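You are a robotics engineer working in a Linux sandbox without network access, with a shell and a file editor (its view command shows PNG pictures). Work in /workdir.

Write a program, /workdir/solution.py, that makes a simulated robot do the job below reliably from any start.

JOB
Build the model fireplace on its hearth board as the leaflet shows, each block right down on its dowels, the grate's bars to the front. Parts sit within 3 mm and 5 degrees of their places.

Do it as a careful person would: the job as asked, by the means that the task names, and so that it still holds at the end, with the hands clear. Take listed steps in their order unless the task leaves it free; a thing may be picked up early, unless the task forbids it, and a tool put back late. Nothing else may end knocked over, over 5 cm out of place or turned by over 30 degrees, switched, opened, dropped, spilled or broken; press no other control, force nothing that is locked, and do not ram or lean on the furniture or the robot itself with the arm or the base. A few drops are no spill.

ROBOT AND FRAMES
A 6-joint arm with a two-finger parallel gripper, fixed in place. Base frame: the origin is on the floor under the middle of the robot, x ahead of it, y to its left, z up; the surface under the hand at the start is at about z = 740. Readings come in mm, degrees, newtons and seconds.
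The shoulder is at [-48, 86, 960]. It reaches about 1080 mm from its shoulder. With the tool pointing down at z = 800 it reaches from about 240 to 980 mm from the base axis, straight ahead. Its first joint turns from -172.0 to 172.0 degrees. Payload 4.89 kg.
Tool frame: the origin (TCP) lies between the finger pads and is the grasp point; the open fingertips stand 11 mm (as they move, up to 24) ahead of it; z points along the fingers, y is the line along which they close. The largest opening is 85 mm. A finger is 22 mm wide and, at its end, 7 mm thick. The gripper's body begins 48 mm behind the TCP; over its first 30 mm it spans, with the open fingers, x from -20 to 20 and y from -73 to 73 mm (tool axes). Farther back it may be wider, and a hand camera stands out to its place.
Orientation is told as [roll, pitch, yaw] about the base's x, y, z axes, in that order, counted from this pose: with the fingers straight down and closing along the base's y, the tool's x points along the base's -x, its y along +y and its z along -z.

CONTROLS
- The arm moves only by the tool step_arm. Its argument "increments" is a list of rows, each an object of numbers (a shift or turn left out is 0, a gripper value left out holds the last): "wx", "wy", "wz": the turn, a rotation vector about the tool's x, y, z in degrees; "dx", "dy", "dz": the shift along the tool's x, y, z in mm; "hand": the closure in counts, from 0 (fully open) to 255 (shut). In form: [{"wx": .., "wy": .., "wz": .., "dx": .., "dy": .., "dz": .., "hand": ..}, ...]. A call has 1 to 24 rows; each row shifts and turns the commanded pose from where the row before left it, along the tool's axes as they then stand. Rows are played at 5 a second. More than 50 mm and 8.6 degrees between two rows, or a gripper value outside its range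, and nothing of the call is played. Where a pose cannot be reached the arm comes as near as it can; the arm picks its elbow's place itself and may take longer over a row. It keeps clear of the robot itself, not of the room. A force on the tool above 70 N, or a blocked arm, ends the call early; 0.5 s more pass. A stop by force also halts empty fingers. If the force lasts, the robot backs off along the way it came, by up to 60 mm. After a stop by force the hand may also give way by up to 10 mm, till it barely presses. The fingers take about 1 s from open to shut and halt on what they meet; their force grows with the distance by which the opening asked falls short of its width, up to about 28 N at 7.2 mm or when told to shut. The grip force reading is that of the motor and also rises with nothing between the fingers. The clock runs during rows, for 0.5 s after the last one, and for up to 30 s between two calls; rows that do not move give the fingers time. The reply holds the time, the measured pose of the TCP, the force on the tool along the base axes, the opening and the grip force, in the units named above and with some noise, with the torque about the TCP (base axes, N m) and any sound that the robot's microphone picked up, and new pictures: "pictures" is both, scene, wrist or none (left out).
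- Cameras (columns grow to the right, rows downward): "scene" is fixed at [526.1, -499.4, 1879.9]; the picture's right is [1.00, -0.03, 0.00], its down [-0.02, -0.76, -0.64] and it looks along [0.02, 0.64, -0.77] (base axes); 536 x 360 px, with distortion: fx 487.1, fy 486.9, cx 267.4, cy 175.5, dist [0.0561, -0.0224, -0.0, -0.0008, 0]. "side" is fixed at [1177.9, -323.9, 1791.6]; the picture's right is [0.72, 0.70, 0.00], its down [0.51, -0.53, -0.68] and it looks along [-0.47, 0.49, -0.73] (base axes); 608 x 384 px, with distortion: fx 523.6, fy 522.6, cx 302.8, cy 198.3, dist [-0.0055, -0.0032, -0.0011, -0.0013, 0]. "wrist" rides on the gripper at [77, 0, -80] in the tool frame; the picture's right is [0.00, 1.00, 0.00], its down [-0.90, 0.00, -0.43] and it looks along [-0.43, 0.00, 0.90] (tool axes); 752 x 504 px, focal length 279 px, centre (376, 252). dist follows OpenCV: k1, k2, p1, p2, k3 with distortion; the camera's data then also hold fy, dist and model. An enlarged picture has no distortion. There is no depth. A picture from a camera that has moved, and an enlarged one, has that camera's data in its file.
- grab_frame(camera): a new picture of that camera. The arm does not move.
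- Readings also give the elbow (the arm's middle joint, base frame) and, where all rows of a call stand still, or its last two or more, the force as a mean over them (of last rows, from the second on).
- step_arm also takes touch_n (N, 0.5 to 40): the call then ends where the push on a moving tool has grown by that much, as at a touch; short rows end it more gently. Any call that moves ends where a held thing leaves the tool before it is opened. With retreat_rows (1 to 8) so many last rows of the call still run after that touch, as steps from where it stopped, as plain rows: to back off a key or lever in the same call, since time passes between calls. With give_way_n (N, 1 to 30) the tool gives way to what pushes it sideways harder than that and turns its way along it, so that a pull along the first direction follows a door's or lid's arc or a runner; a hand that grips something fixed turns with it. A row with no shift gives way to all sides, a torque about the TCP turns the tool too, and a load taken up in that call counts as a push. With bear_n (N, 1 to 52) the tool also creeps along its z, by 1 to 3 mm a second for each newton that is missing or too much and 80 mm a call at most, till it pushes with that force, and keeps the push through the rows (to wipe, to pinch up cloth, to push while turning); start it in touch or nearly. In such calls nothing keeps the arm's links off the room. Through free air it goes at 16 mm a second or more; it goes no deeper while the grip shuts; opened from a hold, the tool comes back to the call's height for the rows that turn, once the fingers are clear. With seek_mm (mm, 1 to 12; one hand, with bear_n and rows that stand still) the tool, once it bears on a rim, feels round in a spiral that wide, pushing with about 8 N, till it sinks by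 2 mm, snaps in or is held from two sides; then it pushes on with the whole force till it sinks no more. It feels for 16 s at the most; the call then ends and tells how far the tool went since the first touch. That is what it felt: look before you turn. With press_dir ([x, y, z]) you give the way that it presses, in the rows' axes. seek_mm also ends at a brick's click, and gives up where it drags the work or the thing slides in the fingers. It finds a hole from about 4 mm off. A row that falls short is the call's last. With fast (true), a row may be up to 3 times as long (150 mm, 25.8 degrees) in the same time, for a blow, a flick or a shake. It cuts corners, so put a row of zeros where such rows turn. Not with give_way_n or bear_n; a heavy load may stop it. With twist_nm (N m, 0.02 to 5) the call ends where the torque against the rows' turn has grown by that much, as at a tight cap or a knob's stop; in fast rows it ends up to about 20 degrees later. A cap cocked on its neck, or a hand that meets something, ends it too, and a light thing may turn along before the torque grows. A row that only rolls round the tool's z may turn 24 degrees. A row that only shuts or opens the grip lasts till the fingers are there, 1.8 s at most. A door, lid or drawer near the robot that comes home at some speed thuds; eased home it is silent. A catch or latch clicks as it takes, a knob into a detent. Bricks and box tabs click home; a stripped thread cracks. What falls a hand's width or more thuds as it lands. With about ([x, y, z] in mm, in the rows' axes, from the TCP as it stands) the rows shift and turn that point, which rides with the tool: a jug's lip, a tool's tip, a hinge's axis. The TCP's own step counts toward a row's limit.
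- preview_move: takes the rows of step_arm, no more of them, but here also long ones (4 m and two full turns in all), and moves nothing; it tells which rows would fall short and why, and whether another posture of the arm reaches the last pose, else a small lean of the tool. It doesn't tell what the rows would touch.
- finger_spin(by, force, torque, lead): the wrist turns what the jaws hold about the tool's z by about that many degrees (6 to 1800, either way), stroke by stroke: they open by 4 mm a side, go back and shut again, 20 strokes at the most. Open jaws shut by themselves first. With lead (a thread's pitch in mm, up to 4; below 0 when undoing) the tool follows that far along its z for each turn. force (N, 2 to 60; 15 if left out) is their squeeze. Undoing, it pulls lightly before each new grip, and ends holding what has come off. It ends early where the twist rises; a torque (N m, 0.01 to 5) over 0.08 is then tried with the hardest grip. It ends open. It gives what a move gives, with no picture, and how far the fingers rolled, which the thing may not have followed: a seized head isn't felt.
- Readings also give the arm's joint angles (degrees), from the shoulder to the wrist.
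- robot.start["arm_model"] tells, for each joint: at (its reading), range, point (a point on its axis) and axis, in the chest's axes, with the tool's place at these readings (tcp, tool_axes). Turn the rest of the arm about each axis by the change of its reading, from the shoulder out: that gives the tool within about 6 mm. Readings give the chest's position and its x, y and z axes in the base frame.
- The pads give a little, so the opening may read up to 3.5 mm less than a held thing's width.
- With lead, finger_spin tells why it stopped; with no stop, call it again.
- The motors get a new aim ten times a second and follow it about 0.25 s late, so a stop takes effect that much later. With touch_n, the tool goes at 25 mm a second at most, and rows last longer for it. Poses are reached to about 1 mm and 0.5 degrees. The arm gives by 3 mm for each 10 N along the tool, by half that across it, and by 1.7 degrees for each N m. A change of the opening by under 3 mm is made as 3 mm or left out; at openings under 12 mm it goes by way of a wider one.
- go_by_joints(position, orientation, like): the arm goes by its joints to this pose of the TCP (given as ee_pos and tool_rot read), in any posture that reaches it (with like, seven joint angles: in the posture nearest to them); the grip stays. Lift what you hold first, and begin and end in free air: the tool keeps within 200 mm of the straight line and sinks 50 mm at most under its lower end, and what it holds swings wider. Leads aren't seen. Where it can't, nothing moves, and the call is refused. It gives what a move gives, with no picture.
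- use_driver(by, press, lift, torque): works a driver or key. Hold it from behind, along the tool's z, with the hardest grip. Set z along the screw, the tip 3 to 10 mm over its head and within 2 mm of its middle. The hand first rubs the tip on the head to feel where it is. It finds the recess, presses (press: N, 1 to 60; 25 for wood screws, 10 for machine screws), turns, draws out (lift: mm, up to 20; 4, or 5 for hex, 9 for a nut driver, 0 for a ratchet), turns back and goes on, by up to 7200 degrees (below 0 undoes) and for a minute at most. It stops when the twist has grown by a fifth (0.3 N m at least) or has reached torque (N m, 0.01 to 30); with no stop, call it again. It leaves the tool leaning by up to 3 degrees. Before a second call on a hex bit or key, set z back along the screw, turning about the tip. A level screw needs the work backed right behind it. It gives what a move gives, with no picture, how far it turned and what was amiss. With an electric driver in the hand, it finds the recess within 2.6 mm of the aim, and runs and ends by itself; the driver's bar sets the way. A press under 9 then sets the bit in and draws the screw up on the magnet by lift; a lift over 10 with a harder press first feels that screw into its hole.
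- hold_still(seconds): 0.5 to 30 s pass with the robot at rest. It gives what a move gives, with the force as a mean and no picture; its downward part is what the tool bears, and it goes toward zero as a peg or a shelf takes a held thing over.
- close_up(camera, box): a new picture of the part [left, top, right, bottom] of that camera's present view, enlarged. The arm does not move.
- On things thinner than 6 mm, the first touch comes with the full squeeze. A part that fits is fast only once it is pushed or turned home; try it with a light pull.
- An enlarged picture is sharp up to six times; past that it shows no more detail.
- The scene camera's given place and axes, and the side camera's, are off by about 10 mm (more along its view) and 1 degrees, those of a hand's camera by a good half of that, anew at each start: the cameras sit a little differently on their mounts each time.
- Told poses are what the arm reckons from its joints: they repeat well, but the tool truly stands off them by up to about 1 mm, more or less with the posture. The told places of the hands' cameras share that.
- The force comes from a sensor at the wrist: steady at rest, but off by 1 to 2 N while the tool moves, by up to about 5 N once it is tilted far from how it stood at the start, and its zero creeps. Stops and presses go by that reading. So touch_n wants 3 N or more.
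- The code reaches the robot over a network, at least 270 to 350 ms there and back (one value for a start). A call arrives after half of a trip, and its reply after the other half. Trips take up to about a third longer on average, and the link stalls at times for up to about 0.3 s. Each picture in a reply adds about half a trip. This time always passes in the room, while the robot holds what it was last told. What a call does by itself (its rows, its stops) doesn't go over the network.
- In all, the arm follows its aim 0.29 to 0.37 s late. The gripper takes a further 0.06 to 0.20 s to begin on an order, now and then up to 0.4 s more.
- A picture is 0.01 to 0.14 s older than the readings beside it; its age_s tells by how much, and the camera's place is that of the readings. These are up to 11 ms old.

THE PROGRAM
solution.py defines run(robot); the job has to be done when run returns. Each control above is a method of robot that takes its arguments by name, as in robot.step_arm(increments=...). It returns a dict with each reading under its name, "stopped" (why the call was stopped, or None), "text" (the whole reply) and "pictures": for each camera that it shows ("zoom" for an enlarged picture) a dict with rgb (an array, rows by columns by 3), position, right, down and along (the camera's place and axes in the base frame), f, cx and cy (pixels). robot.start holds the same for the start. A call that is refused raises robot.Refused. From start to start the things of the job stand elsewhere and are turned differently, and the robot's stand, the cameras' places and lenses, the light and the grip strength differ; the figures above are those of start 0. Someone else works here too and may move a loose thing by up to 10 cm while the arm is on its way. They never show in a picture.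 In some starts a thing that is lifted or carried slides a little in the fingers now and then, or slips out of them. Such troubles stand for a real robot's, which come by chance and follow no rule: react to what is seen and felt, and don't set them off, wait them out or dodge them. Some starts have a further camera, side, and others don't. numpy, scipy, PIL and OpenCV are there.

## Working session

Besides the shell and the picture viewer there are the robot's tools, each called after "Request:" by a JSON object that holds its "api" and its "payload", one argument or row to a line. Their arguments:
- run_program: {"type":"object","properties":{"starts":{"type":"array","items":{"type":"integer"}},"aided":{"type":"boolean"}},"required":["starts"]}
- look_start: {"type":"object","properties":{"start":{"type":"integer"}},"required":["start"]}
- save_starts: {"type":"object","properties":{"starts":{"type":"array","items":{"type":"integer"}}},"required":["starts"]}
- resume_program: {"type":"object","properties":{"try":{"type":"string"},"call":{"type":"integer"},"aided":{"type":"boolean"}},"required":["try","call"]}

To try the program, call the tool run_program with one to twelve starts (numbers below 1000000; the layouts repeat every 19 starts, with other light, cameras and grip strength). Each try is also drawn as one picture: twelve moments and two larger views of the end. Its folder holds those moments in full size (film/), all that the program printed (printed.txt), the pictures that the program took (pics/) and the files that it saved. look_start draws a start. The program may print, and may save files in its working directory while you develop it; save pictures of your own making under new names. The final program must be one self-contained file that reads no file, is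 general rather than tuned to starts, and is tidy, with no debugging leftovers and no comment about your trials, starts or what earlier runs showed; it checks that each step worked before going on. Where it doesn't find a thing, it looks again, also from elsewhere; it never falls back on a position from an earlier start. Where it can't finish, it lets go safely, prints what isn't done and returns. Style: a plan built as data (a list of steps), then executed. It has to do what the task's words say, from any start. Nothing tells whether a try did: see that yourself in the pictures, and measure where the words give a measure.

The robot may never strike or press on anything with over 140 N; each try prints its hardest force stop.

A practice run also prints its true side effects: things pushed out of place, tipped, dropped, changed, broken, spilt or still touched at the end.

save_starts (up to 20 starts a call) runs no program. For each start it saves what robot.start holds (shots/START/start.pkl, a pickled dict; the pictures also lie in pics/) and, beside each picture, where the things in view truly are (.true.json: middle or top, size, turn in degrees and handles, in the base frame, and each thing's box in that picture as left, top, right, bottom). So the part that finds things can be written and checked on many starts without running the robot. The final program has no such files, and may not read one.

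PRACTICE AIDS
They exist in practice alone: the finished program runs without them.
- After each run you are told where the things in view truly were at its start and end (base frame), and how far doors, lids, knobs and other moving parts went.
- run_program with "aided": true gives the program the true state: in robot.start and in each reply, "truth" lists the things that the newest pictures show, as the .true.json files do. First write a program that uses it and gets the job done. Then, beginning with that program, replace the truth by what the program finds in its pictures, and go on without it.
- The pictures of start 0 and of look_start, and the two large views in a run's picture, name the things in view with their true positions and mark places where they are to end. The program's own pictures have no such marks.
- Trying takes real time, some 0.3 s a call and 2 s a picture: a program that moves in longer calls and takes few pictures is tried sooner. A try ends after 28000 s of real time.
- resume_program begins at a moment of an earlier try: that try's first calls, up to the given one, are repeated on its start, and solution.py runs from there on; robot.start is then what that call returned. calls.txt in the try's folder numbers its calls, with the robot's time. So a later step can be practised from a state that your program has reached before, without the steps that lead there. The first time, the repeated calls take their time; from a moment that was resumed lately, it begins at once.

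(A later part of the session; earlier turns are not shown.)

View /workdir/tmp/o.png

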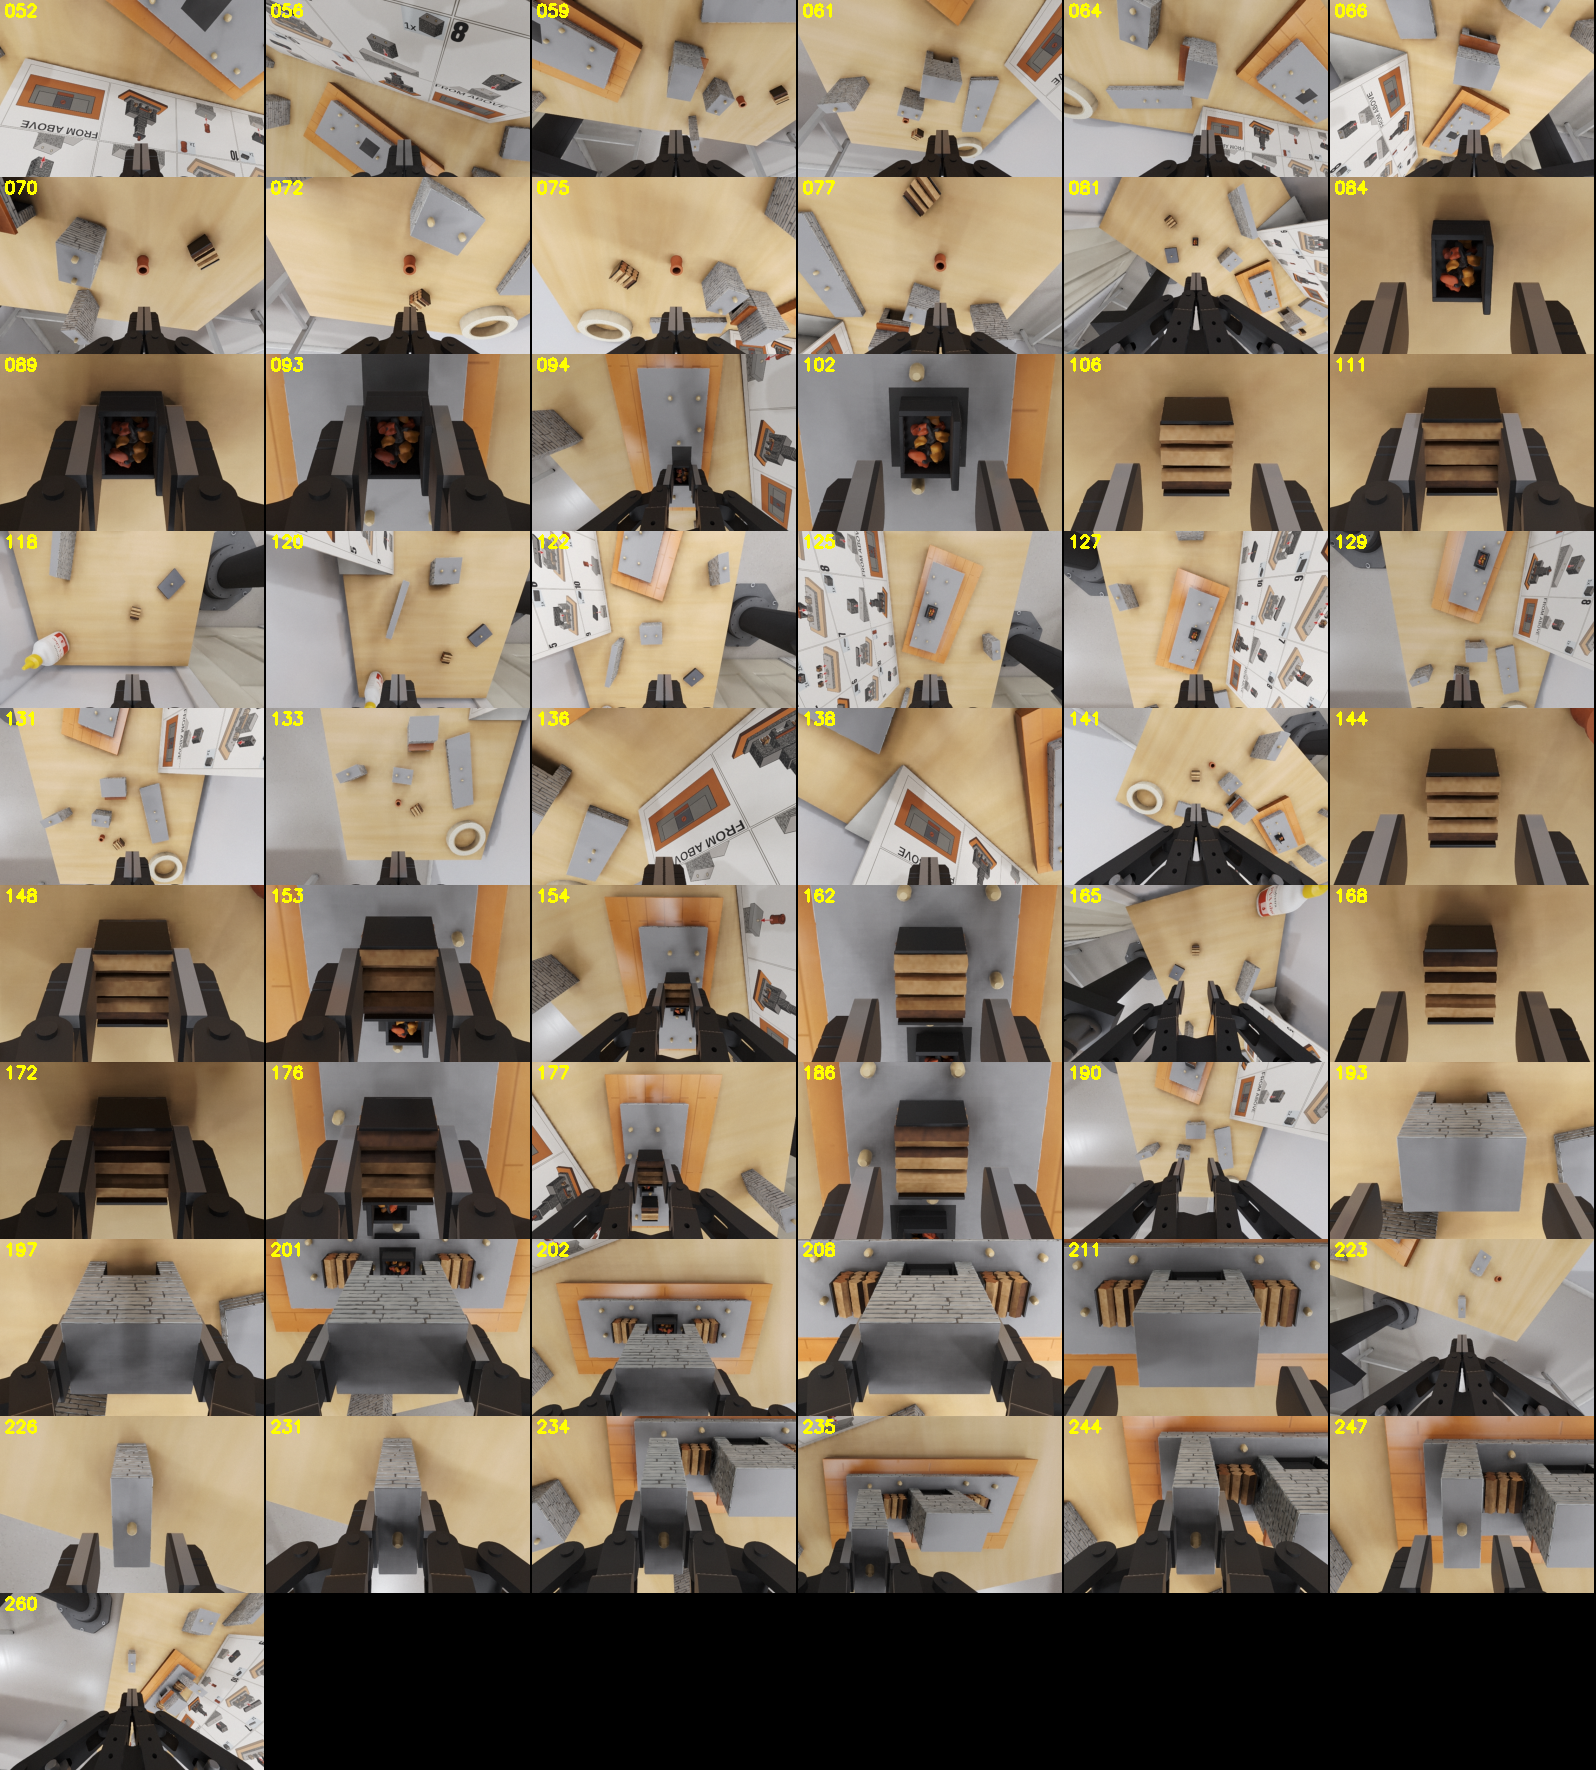

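```bash
cd /workdir && cmp solution.py tmp/final_044.py && echo same && wc -l solution.py src/*.py && cat build.sh && cat src/70_build.py
```

```text
same
  2354 solution.py
    23 src/00_head.py
   151 src/10_geom.py
   267 src/20_parts.py
   194 src/30_arm.py
   377 src/40_vision.py
   328 src/45_search.py
   426 src/50_room.py
   184 src/60_scout.py
   423 src/70_build.py
  4727 total
#!/bin/sh
# with a dev file: keep the note lines; without: the final program
if [ -n "$1" ]; then cat src/[0-9]*.py "$@" > solution.py
else cat src/[0-9]*.py | grep -Ev '^\s*note(_sure)?\(' > solution.py; fi
python3 -m py_compile solution.py


# ---------------------------------------------------------------- building

GIVE = 0.3
SEATED, STANDS = 1.2, 3.5
GENTLE = 12
IN_PLACE, ALIGNED = 2.0, 3.5
TRIES = 20


@dataclass
class Load:
    """A part in the fingers: its pose in the tool's frame when it was gripped, and now."""

    kind: Kind
    grasp: Grasp
    gripped: np.ndarray
    imprint: Imprint = None
    tried: list = field(default_factory=list)

    def __post_init__(self):
        self.held = self.gripped

    def tool(self, at):
        """The tool's pose that holds the part at a pose."""
        return at @ inverse(self.held)

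    def turn_over(self):
        """Count the part as being the other way up in the fingers."""
        flip = pose(z=self.kind.size[2], rx=180)
        self.gripped, self.held, self.grasp.tool = self.gripped @ flip, self.held @ flip, flip @ self.grasp.tool


class Builder(Scout):
    """Carries out the steps of a plan, and checks each."""

    def __init__(self, robot, plan):
        super().__init__(robot)
        self.plan, self.load, self.tumbled = plan, None, set()

    @property
    def left(self):
        return [step for step in self.plan if step not in self.done]

    def record(self, steps):
        self.done = steps
        self.room.hearth = Thing(hearth_with(steps), self.room.hearth.pose)

    def places(self, step):
        """A step's place, at each of the turns that leave its part alike."""
        return [self.room.hearth.pose @ pose(*step.place, rz=turn) for turn in step.kind.turns]

    def in_hand(self):
        return Thing(self.load.kind, self.arm.at @ self.load.held)

    def shape(self):
        """The hand, with the part that it holds."""
        return Boxes.joined([super().shape()] + ([hanging(self.load.kind, self.load.held)] if self.load else []))

    def choose(self, step):
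        """The next move towards a step, and whether it ends in the step's place."""
        room = self.room
        parts = [part for part in room.loose if part.kind is step.kind]
        if len(parts) < sum(other.kind is step.kind for other in self.left):
            raise Trouble(f"a {step.kind.name} is not in sight")
        strays = [part for part in room.loose if room.on_hearth(part)]
        if len(strays) == 1 and strays[0] in parts:
            parts, strays = strays, []
        self.handled = next((part for part in strays + parts if not part.upright), None)
        self.tumbled |= {part.kind for part in room.loose if not part.upright}
        places = [(0.0, place) for place in self.places(step)]
        beside = (other for other, part in itertools.product(room.loose, parts) if other is not part
                  and other.boxes.gap(part.boxes, 60) < 50 and plan_aside(room.changed(other), part, places))
        for planner, some in [(plan_aside, strays), (plan_next, parts), (plan_shift, parts), (plan_aside, beside),
                              (plan_push, parts), (plan_drag, strays), (plan_drag, parts)]:
            moves = [move for move in (planner(room, part, places) for part in some) if move]
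            if moves:
                move = min(moves, key=lambda m: m.cost)
                return move, any(move.target is place for _, place in places)
        raise Trouble(f"the {step.name} can't be reached")

    def sight(self, views, part):
        """A part as some views show it, perhaps facing another way, and how sure that is."""
        others = self.room.things(part)
        turns = (0, 90, 180, 270) if part.kind.turns == (0,) and part.upright else (0,)
        fits = [fit(views, Thing(part.kind, part.pose @ pose(rz=turn)), others) for turn in turns]
        scores = [sure + part.lead * (turn == 0) + sum(shading(view, way, others) / len(views) for view in views)
                  for (way, sure), turn in zip(fits, turns)]
        seen, sure = fits[np.argmax(scores)]
        seen.lead = min(np.diff(sorted([0] + scores))[-1], 0.2)
        note("pre" if part in self.room.loose else "placed", views, seen, sure, [*numbers(inverse(part.pose) @ seen.pose), 100 * seen.lead])
        if part.kind.round and part.upright:
            seen.pose = moved(part.pose, seen.middle - part.middle)
        reversible = any(rest[2, 2] < -0.99 for rest in part.kind.rests)
        if part.kind in self.tumbled and reversible and abs(part.pose[2, 2]) > 0.99:
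            over = [Thing(part.kind, seen.pose @ flip) for flip in part.kind.flips if flip[2, 2] < -0.9]
            seen = right_way_up(views, [seen] + over, others)
        return seen, sure

    def aim_at(self, move):
        """Look at a part from just above. Returns whether it faces the way that the move was planned for."""
        part, grasp, planned = move.part, move.grasp, move.part.pose
        self.look_out(grasp.taking(part))
        self.arm.set_width(grasp.width + grasp.play)
        self.travel(raised(grasp.taking(part), move.lift))
        seen, sure = self.sight([self.look(part.points)], part)
        if sure < (SURE if part.upright else GLIMPSE):
            raise Trouble(f"the {part.kind.name} is no longer where it was")
        part.pose, part.lead = seen.pose, seen.lead
        return apart(planned, part.pose)[1] < 45

    def reach_down(self, move, short):
        """Lower the fingers to a part, or so far short of it."""
        self.handled, at = move.part, move.grasp.taking(move.part)
        self.arm.go(raised(at, move.lift))
        if self.arm.lower(move.lift - short, step=5):
            self.room.barred.append(at)
            raise Trouble(f"the fingers met something on their way to the {move.part.kind.name}")

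    def slide(self, move):
        """Push a part along with the fingertips, or draw it along under them, and find it again."""
        arm, options = self.arm, dict(touch_n=15)
        self.reach_down(move, 12 if move.press else 0)
        self.room.barred.append(move.grasp.taking(move.part))
        if move.press:
            options = dict(bear_n=move.press, press_dir=(-arm.aim[2, :3]).tolist())
            if not arm.lower(24):
                raise Trouble(f"the fingertips do not meet the {move.part.kind.name}")
        arm.play(arm.line(moved(arm.aim, move.grasp.stroke(move.part, move.target) * [1, 1, 0]), 3), **options)
        note("dragged", self.look(), Thing(move.part.kind, move.target), move.press, [*move.grasp.stroke(move.part, move.target), *arm.reading["force"]])
        self.handled, arm.aim = Thing(move.part.kind, move.target), arm.at
        arm.go(raised(arm.aim, move.drop), 15)
        self.take_stock([step.kind for step in self.left])

    def take(self, move):
        """Grip a part and lift it."""
        arm, room, part, grasp = self.arm, self.room, move.part, move.grasp
        self.reach_down(move, 0)
        error = numbers(inverse(arm.at) @ grasp.taking(part))
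        arm.set_width(0)
        note("grip", None, None, arm.width - grasp.width, error)
        if abs(arm.width - grasp.width) > 4:
            raise Trouble(f"the {part.kind.name} is not in the fingers")
        room.loose.remove(part)
        self.load = Load(part.kind, grasp, pose(error[0], 0, error[2], ry=error[4]) @ inverse(grasp.tool))
        view = self.look(self.in_hand().points)
        note("gripped", view, self.in_hand())
        self.load.imprint = Imprint(view, self.in_hand())
        arm.go(raised(arm.aim, move.lift), 15)

    def track(self, hidden=False):
        """Check that the part is still in the fingers and, unless it is hidden, see how it has slid."""
        load = self.load
        if abs(self.arm.width - load.grasp.width) > 4:
            raise Trouble(f"the {load.kind.name} has left the fingers")
        if hidden:
            return
        view = self.look(apply(self.arm.at @ load.gripped, load.kind.points))
        slide, sure = load.imprint.slide(view)
        load.held = slide @ load.gripped
        note("held", view, self.in_hand(), sure, numbers(pose(z=-12) @ slide @ pose(z=12)))

    def carry(self, target, height):
        load = self.load
        self.arm.follow(self.room.carry(self.arm.aim, raised(load.tool(target), height),
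                                        load.grasp.hand(), hanging(load.kind, load.held)))
        self.track()

    def sight_hearth(self, move):
        """Measure again where the hearth stands, past the part in the fingers; from aside if that hides it."""
        room, load = self.room, self.load
        for aside in (0, 40, 80):
            at = moved(raised(load.tool(move.target), move.drop), -aside * room.table.pose[:3, 1])
            if aside and self.visit([at]):
                self.track()
            view = self.look(room.hearth.points)
            others = room.things(room.hearth) + [self.in_hand()]
            hearth, sure = max((fit([view], room.hearth, others, (*first, 3, 1.5, 0.8)) for first in ([], [6])),
                               key=lambda f: f[1])
            note("hearth", view, hearth, sure, numbers(inverse(room.hearth.pose) @ hearth.pose))
            if sure > GLIMPSE:
                room.hearth = hearth
                return
        raise Trouble("the hearth board is no longer where it was")

    def over(self, target, which=np.mean):
        """How far the corners of the part in the fingers are over a pose."""
        body = corners(self.load.kind.body)
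        return which((apply(self.in_hand().pose, body) - apply(target, body))[:, 2])

    def hold_at(self, target):
        self.arm.settle(self.load.tool(target), self.load.held[:3, 3])

    def check_square(self, gate):
        if apart(self.load.held, self.load.gripped)[1] > gate.skew:
            raise Trouble(f"the {self.load.kind.name} has turned in the fingers")

    def thread(self, target, gate):
        """Feel a part past a gate, and push it on once it is past. Returns the place as felt."""
        arm = self.arm
        for offset in gate.offsets:
            self.check_square(gate)
            tried = moved(target, self.room.hearth.pose[:3, :2] @ offset)
            self.hold_at(raised(tried, gate.level + 2))
            arm.lower(gate.depth + 6, 3, step=0.3)
            note("push", None, None, 3, [self.over(target), *offset, self.over(target, max)])
            for force in gate.forces:
                if force > GENTLE and self.over(target) > SEATED:
                    self.track(gate.hidden)
                height = self.over(target)
                if height > SEATED and (force <= GENTLE or self.over(target, max) < gate.level - 0.5):
                    arm.lower(height + 3 + GIVE * force, force)
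                    note("push", None, None, force, [self.over(target), *offset, self.over(target, max)])
            self.track(gate.hidden)
            if self.over(target) < -3:
                raise Trouble(f"there is nothing under the {self.load.kind.name}")
            if self.over(target, max) < gate.level - gate.depth:
                return moved(tried, -self.room.hearth.pose[:3, 1] * offset[1])
            arm.go(raised(arm.aim, gate.level + 5 - self.over(target, min)), 5)
        raise Trouble(f"the {self.load.kind.name} does not go down into its place")

    def set_down(self, target):
        """Lower the part till it stands. Returns how far it then is over the pose."""
        self.hold_at(raised(target, DOWEL + 3))
        if not self.arm.lower(DOWEL + 12):
            raise Trouble(f"there is nothing under the {self.load.kind.name}")
        note("stand", None, None, 1, [self.over(target)])
        return self.over(target)

    def let_go(self, height):
        self.arm.set_width(self.load.grasp.width + RELEASE_PLAY)
        self.handled, self.load = self.in_hand(), None
        self.arm.go(raised(self.arm.aim, height), 15)

    def press(self, step, target):
        """Press a block home with the shut fingers, and feel that it is right down."""
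        arm, room = self.arm, self.room
        arm.set_width(0)
        spots = [apply(target, [x, y, step.kind.size[2] + tip_length(0)]) for x, y in step.press]
        yaws = sorted(heading(target[:, 0]) + np.arange(0, 360, 90),
                      key=lambda yaw: abs(wrapped(yaw - tool_angles(arm.aim)[0])))
        for force in (20, 40):
            heights = []
            for spot in spots:
                free = [at for at in (tool_pose(spot, yaw) for yaw in yaws)
                        if room.is_free(raised(at, 3), self.hand().boxes, room.obstacles(), 2)]
                if not free:
                    raise Trouble(f"there is no room to press the {step.name}")
                self.travel(raised(free[0], 24))
                arm.lower(12, step=4) or arm.lower(15 + GIVE * force, force)
                heights.append(arm.at[2, 3] - spot[2])
                arm.go(raised(free[0], 24))
            note("press", None, None, force, heights)
            if -2 * SEATED < min(heights) and max(heights) < SEATED:
                return
        raise Trouble(f"the {step.name} is not right down")

    def confirm(self, step, part, views):
        """See how a part stands at its place; one on dowels can only stand right."""
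        self.handled = part
        seen, sure = self.sight(views, part)
        if sure < FAINT:
            raise Trouble(f"the {step.name} is not to be seen in its place")
        self.room.loose.append(part if step.gates else seen)

    def complete(self, step):
        """If a part stands in a step's place, press it home and count the step as done. Returns whether it is."""
        room = self.room
        for part, place in itertools.product(room.loose, self.places(step)):
            shift, turn = apart(place, part.pose)
            if part.kind is step.kind and shift < IN_PLACE and turn < (20 if part.kind.round else ALIGNED):
                self.handled, part.pose = part, place
                if step.press:
                    self.press(step, place)
                room.loose.remove(part)
                self.handled = None
                self.record(self.done + [step])
                return True
        return False

    def review(self):
        """After a mishap at the hearth: see that the parts without dowels are in place, if they can be got at."""
        room, views = self.room, []
        if not self.handled or self.handled.boxes.grown(40).lifts(room.hearth.boxes).max() == -np.inf:
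            return
        for step in [step for step in self.done if not step.gates]:
            done, part = self.done, Thing(step.kind, self.places(step)[0], lead=0.1)
            self.record([other for other in done if other is not step])
            if plan_move(room, part, [(0.0, part.pose)]):
                views = views or self.inspect(raised(room.hearth.pose, SLAB_TOP)[:3, 3])
                self.confirm(step, part, views)
                self.complete(step)
            else:
                self.record(done)

    def relocate(self, target, height):
        """Put the part down on the table. If it meets it early, by as much as its dowels, it is upside down."""
        load = self.load
        load.tried.append(target)
        self.carry(target, height)
        early = self.set_down(target)
        if early < STANDS * len(load.tried):
            self.let_go(height)
            self.handled.pose = target
            self.room.loose.append(self.handled)
            return
        if self.in_hand().upright and abs(early + load.kind.size[2] - load.kind.points[:, 2].max()) < STANDS:
            load.turn_over()
        self.put_away()

    def put_away(self):
        """Lay the part on the table as it hangs, or else on another side, at a spot not tried before."""
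        room, load, part = self.room, self.load, self.in_hand()
        self.rise(hanging(load.kind, load.held))
        for rest in sorted(lying(part.kind, part.pose), key=lambda rest: 0.1 < abs(rest[2, 2]) < 0.99):
            for _, target in spots(room, part, [rest]):
                way = all(apart(target, other)[0] > 60 for other in load.tried) and approach(
                    room, Thing(part.kind, target), target @ load.grasp.tool, load.grasp, RELEASE_PLAY)
                if way:
                    return self.relocate(target, way[1])
        raise Trouble(f"there is no room to put the {load.kind.name} down")

    def install(self, step, move):
        """Put a part into its place on the hearth."""
        room = self.room
        place = inverse(room.hearth.pose) @ move.target
        self.carry(move.target, move.drop)
        self.sight_hearth(move)
        target = felt = room.hearth.pose @ place
        self.travel(raised(self.load.tool(target), move.drop))
        for gate in step.gates:
            felt = self.thread(felt, gate)
        if not step.gates and self.set_down(target) > STANDS:
            raise Trouble(f"the {step.name} does not come to stand")
        self.let_go(move.drop)
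        part = Thing(step.kind, target, lead=0.1)
        self.confirm(step, part, [self.look(part.points)])

    def advance(self, step):
        """One move towards a step: into its place, or to where it can be taken better."""
        move, final = self.choose(step)
        note("== " + step.name, None, None, final, np.r_[tool_angles(move.grasp.tool), move.grasp.tool[:3, 3], move.lift, move.drop, 10 * move.part.pose[2, :3]])
        if not self.aim_at(move):
            return
        if not move.grasp.width:
            self.slide(move)
        elif final:
            self.take(move)
            self.install(step, move)
        else:
            self.take(move)
            self.relocate(move.target, move.drop)
        self.handled = None

    def rise(self, shape):
        """Go straight up till a shape in the tool's frame is clear, or as far as the arm reaches."""
        arm, height = self.arm, self.room.hover(self.arm.aim, shape)
        path = (raised(arm.aim, h + 10) for h in np.arange(0, 20 if height is None else height, 10))
        arm.follow(list(itertools.takewhile(lambda t: arm.kinematics.reaches(t, TO_PASS), path)))

    def leave_here(self):
        """Lower what is in the fingers till it meets something, and open them."""
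        arm = self.arm
        arm.lower(arm.aim[2, 3] - TABLE_TOP, step=3)
        arm.set_width(arm.width + GRIP_PLAY)
        self.handled, self.load = self.in_hand(), None

    def free_hand(self):
        """After a setback: put down what is still held, and rise clear."""
        arm = self.arm
        if self.load:
            self.handled = self.in_hand()
            slipped = "left the tool" in (arm.reading["stopped"] or "")
            arm.set_width(0)
            if not slipped and abs(arm.width - self.load.grasp.width) < 4:
                self.put_away()
            elif arm.width > 5:
                self.leave_here()
        self.load = None
        if self.room.hearth:
            self.rise(self.hand().boxes)

    def build(self):
        """Work through the plan move by move, taking stock afresh after each setback. Returns the last one."""
        setback, unsure, tries = "none", True, Counter()
        while self.left and tries[self.left[0]] < TRIES:
            tries[self.left[0]] += 1
            try:
                if unsure:
                    self.free_hand()
                    self.take_stock([step.kind for step in self.left])
                    self.review()
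                    unsure = False
                if not self.complete(self.left[0]):
                    self.advance(self.left[0])
            except Trouble as trouble:
                setback, unsure = trouble, True
                note("TROUBLE " + str(trouble))
        return setback

    def withdraw(self):
        """End with the hand empty and well clear of the model."""
        room = self.room
        with contextlib.suppress(Trouble):
            self.free_hand()
        with contextlib.suppress(Trouble):
            if self.load:
                self.leave_here()
                self.free_hand()
            if room.hearth:
                self.visit(self.facing(raised(room.hearth.pose, 150)[:3, 3], 0, 45, distance=260))
                note("end", self.look(), room.hearth)


def run(robot):
    builder = Builder(robot, PLAN)
    setback = builder.build()
    builder.withdraw()
    if builder.left:
        print(f"Not done: {', '.join(step.name for step in builder.left)}. Last setback: {setback}.")
    else:
        print("The fireplace is built.")
```

```bash
cd /workdir; ls; ls tmp | head -100
```

```text
__pycache__
build.sh
pics
runs
shots
solution.py
src
start0
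tmp
R.pkl
_all.py
a.png
a.txt
a2.png
b.png
b.txt
ba.py
ba2.py
base.py
br.pkl
cams.pkl
col.py
collect.py
dev.py
e1.py
e10.py
e11.py
e12.py
e13.py
e14.py
e15.py
e16.py
e17.py
e18.py
e19.py
e2.py
e20.py
e21.py
e22.py
e23.py
e24.py
e25.py
e3.py
e4.py
e5.py
e6.py
e7.py
e8.py
e9.py
ed.py
exp_wall.py
final_030.py
final_038.py
final_043.py
final_044.py
h1.py
h_awk.py
h_awk2.py
h_drop.py
h_drop2.py
h_exp1.py
h_fine.py
h_panel.py
h_tumble.py
held.pkl
hooks.py
hull0.py
lay.png
lay.py
m0.png
m1.png
m2.png
mc0.txt
mc1.txt
mk.py
mkres.py
mos.py
o.png
o2.png
ov.py
panel1.png
panel10.png
panel11.png
panel12.png
panel2.png
panel3.png
panel4.png
panel5.png
panel6.png
panel7.png
panel8.png
panel9.png
plan0.png
plan1.png
plan10.png
plan11.png
plan17.png
plan2.png
plan3.png
plan4.png
plan5.png
plan6.png
plan7.png
plan9.png
rep.py
res.py
room1021.pkl
rooms.py
s1.py
```

```bash
cd /workdir && cat src/00_head.py src/30_arm.py src/60_scout.py
```

```text
"""Build the model fireplace on its hearth board, in the order of the leaflet.

Lengths are in mm and angles in degrees; a pose is a 4 x 4 matrix. Everything is found
with the wrist camera, whose mount is first calibrated on the hearth board.
"""
import contextlib
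import copy
import functools
import itertools
from collections import Counter
from dataclasses import dataclass, field

import cv2
import numpy as np
from scipy import fft
from scipy.spatial import ConvexHull
from scipy.spatial.transform import Rotation


class Trouble(Exception):
    """A step did not go as it should."""


# ---------------------------------------------------------------- the arm

OPEN = 85.2
CAMERA = np.array([76.0, 0.0, -81.0])
CAMERA_HOUSING = Boxes.of(box(46, 99, -24, 24, -135, -64))

# The reach that is kept in hand: more for a goal, since it is still corrected by sight, than on the way.
TO_PLAN, TO_PASS = 7.0, 3.0

# How far the first joint may turn with the wrist still clear of the robot's own body.
AHEAD = 92.0


def tip_length(width):
    """How far the fingertips stand ahead of the TCP at an opening."""
    return float(np.interp(width, [0, 18, 35, 45, 55, 65, 75, OPEN],
                           [24.0, 24.3, 23.2, 21.9, 20.0, 17.7, 14.7, 11.0]))


@functools.lru_cache(maxsize=None)
def hand_shape(shut, wide):
    """The gripper in the tool's frame, as the fingers go between two openings."""
    tip, back, inner, outer = tip_length(shut), tip_length(wide), shut / 2, wide / 2
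    knuckle = np.interp(wide, [0, 30, 65, OPEN], [64, 68, 71, 77])
    finger = [box(-11, 11, inner, outer + 7.5, back - 20, tip),
              box(-9, 9, inner, outer + 13, back - 37, tip - 12),
              box(-20, 20, inner, outer + 31, -60, tip - 37)]
    body = [box(-24, 24, -knuckle, knuckle, -110, -48), box(-66, 46, -46, 46, -290, -78)]
    slant = pose(y=outer + 32, z=tip - 50, rx=np.degrees(np.arcsin((knuckle - outer - 32) / 47)))
    fingers = [Solid("hand", corners(b), pose(rz=turn)) for b in finger for turn in (0, 180)]
    levers = [Solid("hand", corners(box(-15, 15, -14, 0, -47, 0)), pose(rz=turn) @ slant) for turn in (0, 180)]
    return Kind("hand", (0, 0, 0), fingers + levers + [Solid("hand", corners(b)) for b in body])


class Kinematics:
    """Closed-form posture of the arm, with its lengths taken from the robot's own model."""

    def __init__(self, start):
        model = start["arm_model"]
        points, axes = np.array(model["point"]) + start["chest position"], np.array(model["axis"])
        self.origin = points[0]
        self.upper, self.fore = (np.linalg.norm(np.cross(points[a] - points[b], axes[1]))
                                 for a, b in [(1, 3), (3, 4)])
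        self.link = (points[6] - points[5]) @ -axes[5]
        self.offset = (points[5] - points[0]) @ axes[1]
        self.tool = (np.array(start["ee_pos"]) - points[5]) @ axes[6]
        self.roll_limit = model["range"][6][1]

    def posture(self, t):
        """The first and last joints' angles, the places of the others, and what is to spare to the limits."""
        wrist = t[:3, 3] - self.tool * t[:3, 2]
        rel = wrist - self.origin
        radius = np.hypot(rel[0], rel[1])
        turn = np.arctan2(rel[1], rel[0]) - np.arcsin(min(self.offset / radius, 1))
        across = np.array([-np.sin(turn), np.cos(turn), 0.0])
        link = unit(np.cross(t[:3, 2], across))
        reach = wrist - self.link * link - self.offset * across - self.origin
        length = np.linalg.norm(reach)
        roll = np.degrees(np.arctan2(link @ t[:3, 1], -link @ t[:3, 0]))
        along = (self.upper ** 2 - self.fore ** 2 + length ** 2) / (2 * length)
        elbow = (along * reach + np.sqrt(max(self.upper ** 2 - along ** 2, 0)) * np.cross(reach, across)) / length
        spare = min(radius - 2 * self.offset, (length - 240) / 6, self.upper + self.fore - length,
                    AHEAD - abs(np.degrees(turn)), 300 * (0.89 - abs(across @ t[:3, 2])),
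                    2 * (self.roll_limit - abs(roll)))
        return dict(turn=np.degrees(turn), roll=roll, across=across, spare=spare, joints=[
            self.origin + elbow, self.origin + reach, wrist - self.link * link, wrist])

    def reaches(self, t, spare=TO_PLAN):
        return self.posture(t)["spare"] > spare

    def links(self, t):
        """Boxes round the forearm, the wrist and the camera."""
        posture = self.posture(t)
        poses, halves = np.tile(np.eye(4), (3, 1, 1)), np.full((3, 3), 58.0)
        for k, (a, b) in enumerate(itertools.pairwise(posture["joints"])):
            along = unit(b - a)
            side = unit(np.cross(along, posture["across"] if k != 1 else [0, 0, 1]))
            poses[k, :3] = np.stack([along, side, np.cross(along, side), (a + b) / 2], 1)
            halves[k, 0] += np.linalg.norm(b - a) / 2
        return Boxes.joined([Boxes(poses, halves), CAMERA_HOUSING.at(t)])

    def span(self, a, b):
        """Two poses as rows for tool_poses, turned the way round that the last joint allows."""
        before, after = (posture["turn"] - posture["roll"] for posture in map(self.posture, (a, b)))
        first = np.r_[a[:3, 3], tool_angles(a)]
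        change = np.r_[b[:3, 3] - a[:3, 3], wrapped(tool_angles(b) - first[3:])]
        change[3] = after - before + wrapped(change[3] - after + before)
        return np.array([first, first + change])

    @staticmethod
    def rows(stops, step):
        """How many of the arm's rows it takes from each stop to the next."""
        change = np.diff(stops, axis=0)
        return np.maximum(np.linalg.norm(change[:, :3], axis=1) / step, np.abs(change[:, 3:]).sum(1) / 8.2)

    def through(self, stops, step):
        """Evenly spaced poses through rows for tool_poses; None if any is out of reach."""
        marks = np.r_[0, np.cumsum(self.rows(stops, step) + 1e-6)]
        evenly = np.linspace(0, marks[-1], int(marks[-1]) + 2)[1:]
        path = list(tool_poses(np.stack([np.interp(evenly, marks, column) for column in stops.T], 1)))
        rolls = [p["roll"] for p in itertools.takewhile(lambda p: p["spare"] > TO_PASS, map(self.posture, path))]
        return path if len(rolls) == len(path) and (np.abs(np.diff(rolls)) < 90).all() else None

    def sweep(self, a, b, step=40.0):
        return self.through(self.span(a, b), step)


class Arm:
    """Turns poses into rows, and keeps track of the commanded pose and of the grip."""

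    def __init__(self, robot):
        self.robot = robot
        self.kinematics = Kinematics(robot.start)
        self.reading = robot.start
        self.aim = self.at

    @property
    def at(self):
        roll, pitch, yaw = self.reading["tool_rot"]
        return tool_pose(self.reading["ee_pos"], yaw, -pitch, roll)

    @property
    def width(self):
        return self.reading["width"]

    def _call(self, rows, **options):
        try:
            self.reading = self.robot.step_arm(increments=rows, **options)
        except self.robot.Refused as refusal:
            raise Trouble(f"a move was refused: {refusal}") from refusal
        return self.reading["stopped"]

    def play(self, path, **options):
        """Go through the poses. Returns why the arm stopped early, or None."""
        start = self.aim
        for first in range(0, len(path), 24):
            aim, rows = self.aim, []
            for target in path[first:first + 24]:
                row = numbers(inverse(aim) @ target).round(1)
                aim = aim @ pose(*row)
                rows.append(dict(zip(("dx", "dy", "dz", "wx", "wy", "wz"), row.tolist())))
            stopped = self._call(rows, **options)
            if stopped or apart(aim, self.at)[0] > 20:
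                self.aim = self.at
                return stopped or "the arm fell short"
            self.aim = aim
        drift = numbers(inverse(self.aim) @ self.at)
        self.aim = self.aim @ pose(*(drift * min(0.4, apart(start, self.aim)[0] / 300)))
        return None

    def line(self, target, step=40.0):
        path = self.kinematics.sweep(self.aim, target, step)
        if path is None:
            raise Trouble("a pose is out of reach")
        return path

    def follow(self, path, **options):
        """Go through poses in free air."""
        if path is None:
            raise Trouble("there is no free way for the hand")
        stopped = self.play(path, **options)
        if stopped:
            raise Trouble(stopped)

    def go(self, target, step=40.0):
        self.follow(self.line(target, step))

    def lower(self, depth, force=4.0, step=1.0):
        """Go straight down till the push has grown by a force. Returns whether it did."""
        start, before = self.aim, self.at
        stopped = self.play(self.line(raised(start, -depth), step), touch_n=force)
        sunk = before[2, 3] - self.at[2, 3]
        if stopped:
            self.aim = raised(start, -sunk)
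        elif sunk < depth - 1.5:
            self.go(raised(start, -sunk))
        return bool(stopped)

    def settle(self, target, point):
        """Come down to a pose and, making up for the play in the joints, set a held point right over its place."""
        self.follow(self.line(raised(target, 2), 3), touch_n=8)
        self.follow([self.aim @ inverse(self.at) @ target], touch_n=8)
        for tolerance in np.arange(0.35, 0.8, 0.06):
            error = (apply(target, point) - apply(self.at, point)) * [1, 1, 0]
            note("settle", None, None, np.linalg.norm(error), numbers(inverse(self.at) @ target))
            if np.linalg.norm(error) < tolerance:
                return
            self.follow([moved(self.aim, 0.7 * error)], touch_n=8)

    def set_width(self, width):
        counts = int(np.clip(round((OPEN - width) * 255 / OPEN), 0, 255))
        self._call([dict(hand=counts)])


# ---------------------------------------------------------------- looking round

TABLE_TOP = 740.0
OVERHEAD = 345.0
PLUMB = -11.0
BIG_FIRST = [PANEL, BREAST, PIER, WIDE, SLIM, LINTEL, COPING, RACK, GRATE, POT]


class Scout:
    """Moves the hand through free air, takes pictures, and keeps the room up to date."""

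    def __init__(self, robot):
        self.robot, self.arm, self.camera = robot, Arm(robot), Camera()
        self.room = Room(self.arm.kinematics)
        self.frame = np.array(robot.start["pictures"]["wrist"]["rgb"].shape[1::-1])
        self.lens = self.rig = self.handled = None
        self.done, self.rounds, self.calibrated, self.fresh = [], 0, False, False

    def hand(self):
        return hand_shape(round(self.arm.width), round(self.arm.width))

    def shape(self):
        return self.hand().boxes

    def travel(self, target):
        self.arm.follow(self.room.route(self.arm.aim, target, self.shape()))

    def picture(self, middle=(0.5, 0.5), share=1.0):
        size = self.frame * np.clip(share, 0.2, 1)
        corner = np.clip(self.frame * middle - size / 2, 0, self.frame - size)
        part = [int(v) for v in np.r_[corner, corner + size]]
        return self.robot.close_up(camera="wrist", box=part)["pictures"]["zoom"]

    def look(self, points=None):
        """A view of the given points, or else of all that lies before the fingers."""
        middle, share = (0.5, 0.0), 2 / 3
        if points is not None:
            self.lens.told = self.arm.at @ self.rig
            pixels = np.clip(self.lens.pixels(points) / self.frame, 0, 1)
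            middle, share = (pixels.min(0) + pixels.max(0)) / 2, np.ptp(pixels, axis=0).max() + 0.1
        return View(self.camera, self.picture(middle, share), Thing(self.hand(), self.arm.at))

    def visit(self, poses):
        """Go to the first of the poses that is free; False if none is."""
        room, shape = self.room, self.shape()
        for at in poses:
            path = room.is_free(at, shape, room.obstacles(berth=1)) and room.route(self.arm.aim, at, shape)
            if path:
                self.arm.follow(path)
                return True
        return False

    def facing(self, point, yaw, pitch=0, roll=0, distance=220):
        """Poses from which the camera faces a point, nearest first; yaw counts from the table's back."""
        slant = tool_pose((0, 0, 0), heading(self.room.table.pose[:, 1]) + yaw, pitch, roll)
        return [moved(slant, point - apply(slant, CAMERA + np.array([-0.2, 0, 0.98]) * (distance + more)))
                for more in (0, 30, 60, 100, 150)]

    def overview(self):
        """Pictures from high up, in a fan before the robot."""
        pictures = []
        go = self.travel if self.room.table else self.arm.go
        if not self.room.table:
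            go(raised(self.arm.aim, TABLE_TOP + OVERHEAD + 15 - self.arm.aim[2, 3]))
        bearings = (0, 30, 60) if heading(self.arm.aim[:, 3]) < 30 else (60, 30, 0)
        for bearing in bearings:
            place = apply(pose(rz=bearing), [560, 0, TABLE_TOP + OVERHEAD + 15])
            go(tool_pose(place, bearing))
            pictures.append((self.picture(), self.arm.at))
        self.camera.learn_wood([p for p, _ in pictures])
        views = [View(self.camera, p, Thing(self.hand(), at)) for p, at in pictures]
        self.lens, self.rig = copy.copy(views[-1]), inverse(self.arm.at) @ views[-1].told
        return views

    def scan(self):
        """Views from high up, all along the table."""
        table, views = self.room.table, []
        stations = [(-0.38, -0.1, 1), (-0.27, 0.2, 1), (-0.15, -0.1, 1), (0, 0, 1), (0, 0, -1),
                    (0.14, -0.1, -1), (0.27, 0.2, -1), (0.38, 0, -1)]
        for along, back, side in stations:
            at = table.pose @ tool_pose([along * table.kind.size[0], back * table.kind.size[1], OVERHEAD],
                                        90 + 90 * side)
            inward = -unit(at[:3, 3] * [1, 1, 0])
            poses = [moved(at, inward * pull) for pull in range(0, 300, 15)]
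            if self.visit(t for t in poses if self.arm.kinematics.reaches(t, 15)):
                if self.arm.width > 3:
                    self.arm.set_width(0)
                views.append(self.look())
        return views

    def inspect(self, point):
        """Close views of a point from all round, from other sides in each round."""
        views = []
        for side in np.arange(-135, 180, 90) + 30 * (self.rounds % 3 - 1):
            ways = [way for slant in (35, 25, 12) for way in
                    [(side, PLUMB + slant, 0), (side + 90, PLUMB, -slant), (side - 90, PLUMB, slant)]]
            if self.visit(t for way in ways for t in self.facing(point, *way, distance=190)[:3]):
                views.append(self.look(point + corners(box(-70, 70, -70, 70, 0, 60))))
        return views

    def settle_in(self):
        """Find the table and the hearth, and calibrate the camera on the hearth."""
        room = self.room
        wide = self.overview()
        room.table, room.walls = find_table(wide, TABLE_TOP)
        views = self.scan()
        room.hearth = first_sight(self.camera, wide + views, room.table)
        room.table, room.walls = find_table(views, TABLE_TOP)
        self.survey(wide + views, [])
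        close = []
        for yaw, pitch, roll in [(0, 0, -20), (-80, 0, 0), (0, 22, 0), (0, -10, 0), (80, 0, 0), (0, 0, 20)]:
            if self.visit(self.facing(raised(room.hearth.pose, SLAB_TOP)[:3, 3], yaw, pitch, roll)):
                close.append(self.look())
        sure = calibrate(self.camera, wide + views + close, room.hearth, [room.table], 3)
        note("calibrated", None, None, sure, [10 * support(outlines([v], room.hearth, [room.table], 1.5), room.hearth, 0.9) for v in wide + views + close])
        if sure < SURE or len(close) < 3:
            raise Trouble("the camera could not be calibrated")
        room.table, room.walls = find_table(views, room.hearth.pose[2, 3])
        self.calibrated = True
        return wide + views

    def adopt(self, survey):
        room, found = self.room, survey.known[3:]
        room.loose = [t for t in found if t.kind in BIG_FIRST]
        room.fixtures = [t for t in found if t.kind not in BIG_FIRST] + survey.clutter()
        note("survey", survey.views, None, len(room.loose), [10 * t.sure for t in found])

    def survey(self, views, kinds):
        """Find the parts that stand upright on the table, and what else is there."""
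        room = self.room
        likely = [t for t in room.loose + room.fixtures if t is not self.handled]
        likely += [t for t in [self.handled] if t and t.upright]
        survey = Survey(views, [room.table, room.walls, room.hearth], likely)
        survey.find_fixtures()
        for kind in sorted(kinds, key=BIG_FIRST.index):
            survey.match(kind, survey.guesses(kind), CLEAR)
        self.adopt(survey)
        return survey

    def search(self, survey, missing, last):
        """Look closely for parts that lie in any way: first where the views hint at one, then all over the hearth."""
        hearth, visited = self.room.hearth, []
        hints = [survey.grid.outline(blob)[0][:3, 3] for blob in survey.leftovers(1)[:5]]
        hints += [survey.locate(kind, near) for kind in missing for near in (last, hearth.middle)]
        others = [last, *apply(hearth.pose, list(itertools.product((-110, 0, 110), (-45, 45), [0])))]
        for places in (hints, others):
            for place in sorted(places, key=lambda place: np.hypot(*(place - last)[:2])):
                if missing and all(np.hypot(*(place - other)[:2]) > 35 for other in visited):
                    visited.append(place)
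                    place = np.r_[place[:2], ground(survey.known[:1] + survey.known[2:], [place])]
                    survey.add(self.inspect(place))
                    for kind in list(missing):
                        survey.propose(kind, place)
                        if survey.match(kind, [], CLEAR, 5):
                            missing.remove(kind)
            missing = [kind for kind in missing if not survey.match(kind, [], FAINT, 5)]
        self.adopt(survey)

    def take_stock(self, kinds):
        """Find everything on the table anew. What was last handled may lie in any way."""
        room = self.room
        doubtful = [self.handled.kind] if self.handled else []
        if self.calibrated:
            views = self.scan()
            guess = find_hearth(views, room.table, hearth_with(self.done))
            room.hearth, _ = fit(best_views(views, guess.middle, 4), guess, [room.table])
        else:
            views = self.settle_in()
        survey = self.survey(views, (Counter(kinds) - Counter(doubtful)).elements())
        missing = (Counter(kinds) - Counter(t.kind for t in room.loose)).elements()
        if len(room.loose) < len(kinds):
            self.search(survey, sorted(missing, key=BIG_FIRST.index), (self.handled or room.hearth).middle)
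        self.fresh, self.rounds = True, self.rounds + 1

    def look_out(self, at):
        """From high over a pose, make sure that nothing has been moved since the last survey."""
        poses = (raised(at, self.room.table.pose[2, 3] + height - at[2, 3]) for height in range(260, 120, -20))
        fresh, self.fresh = self.fresh, False
        if self.visit(poses):
            view = View(self.camera, self.picture(), Thing(self.hand(), self.arm.at))
            strange = cv2.morphologyEx(view.unexplained(self.room.things()), cv2.MORPH_OPEN, disc(9))
            note("lookout", view, self.room.hearth, strange.sum(), [b.sum() for b in blobs(strange, 20)])
            if blobs(strange, 100) and not fresh:
                raise Trouble("something has been moved")
```

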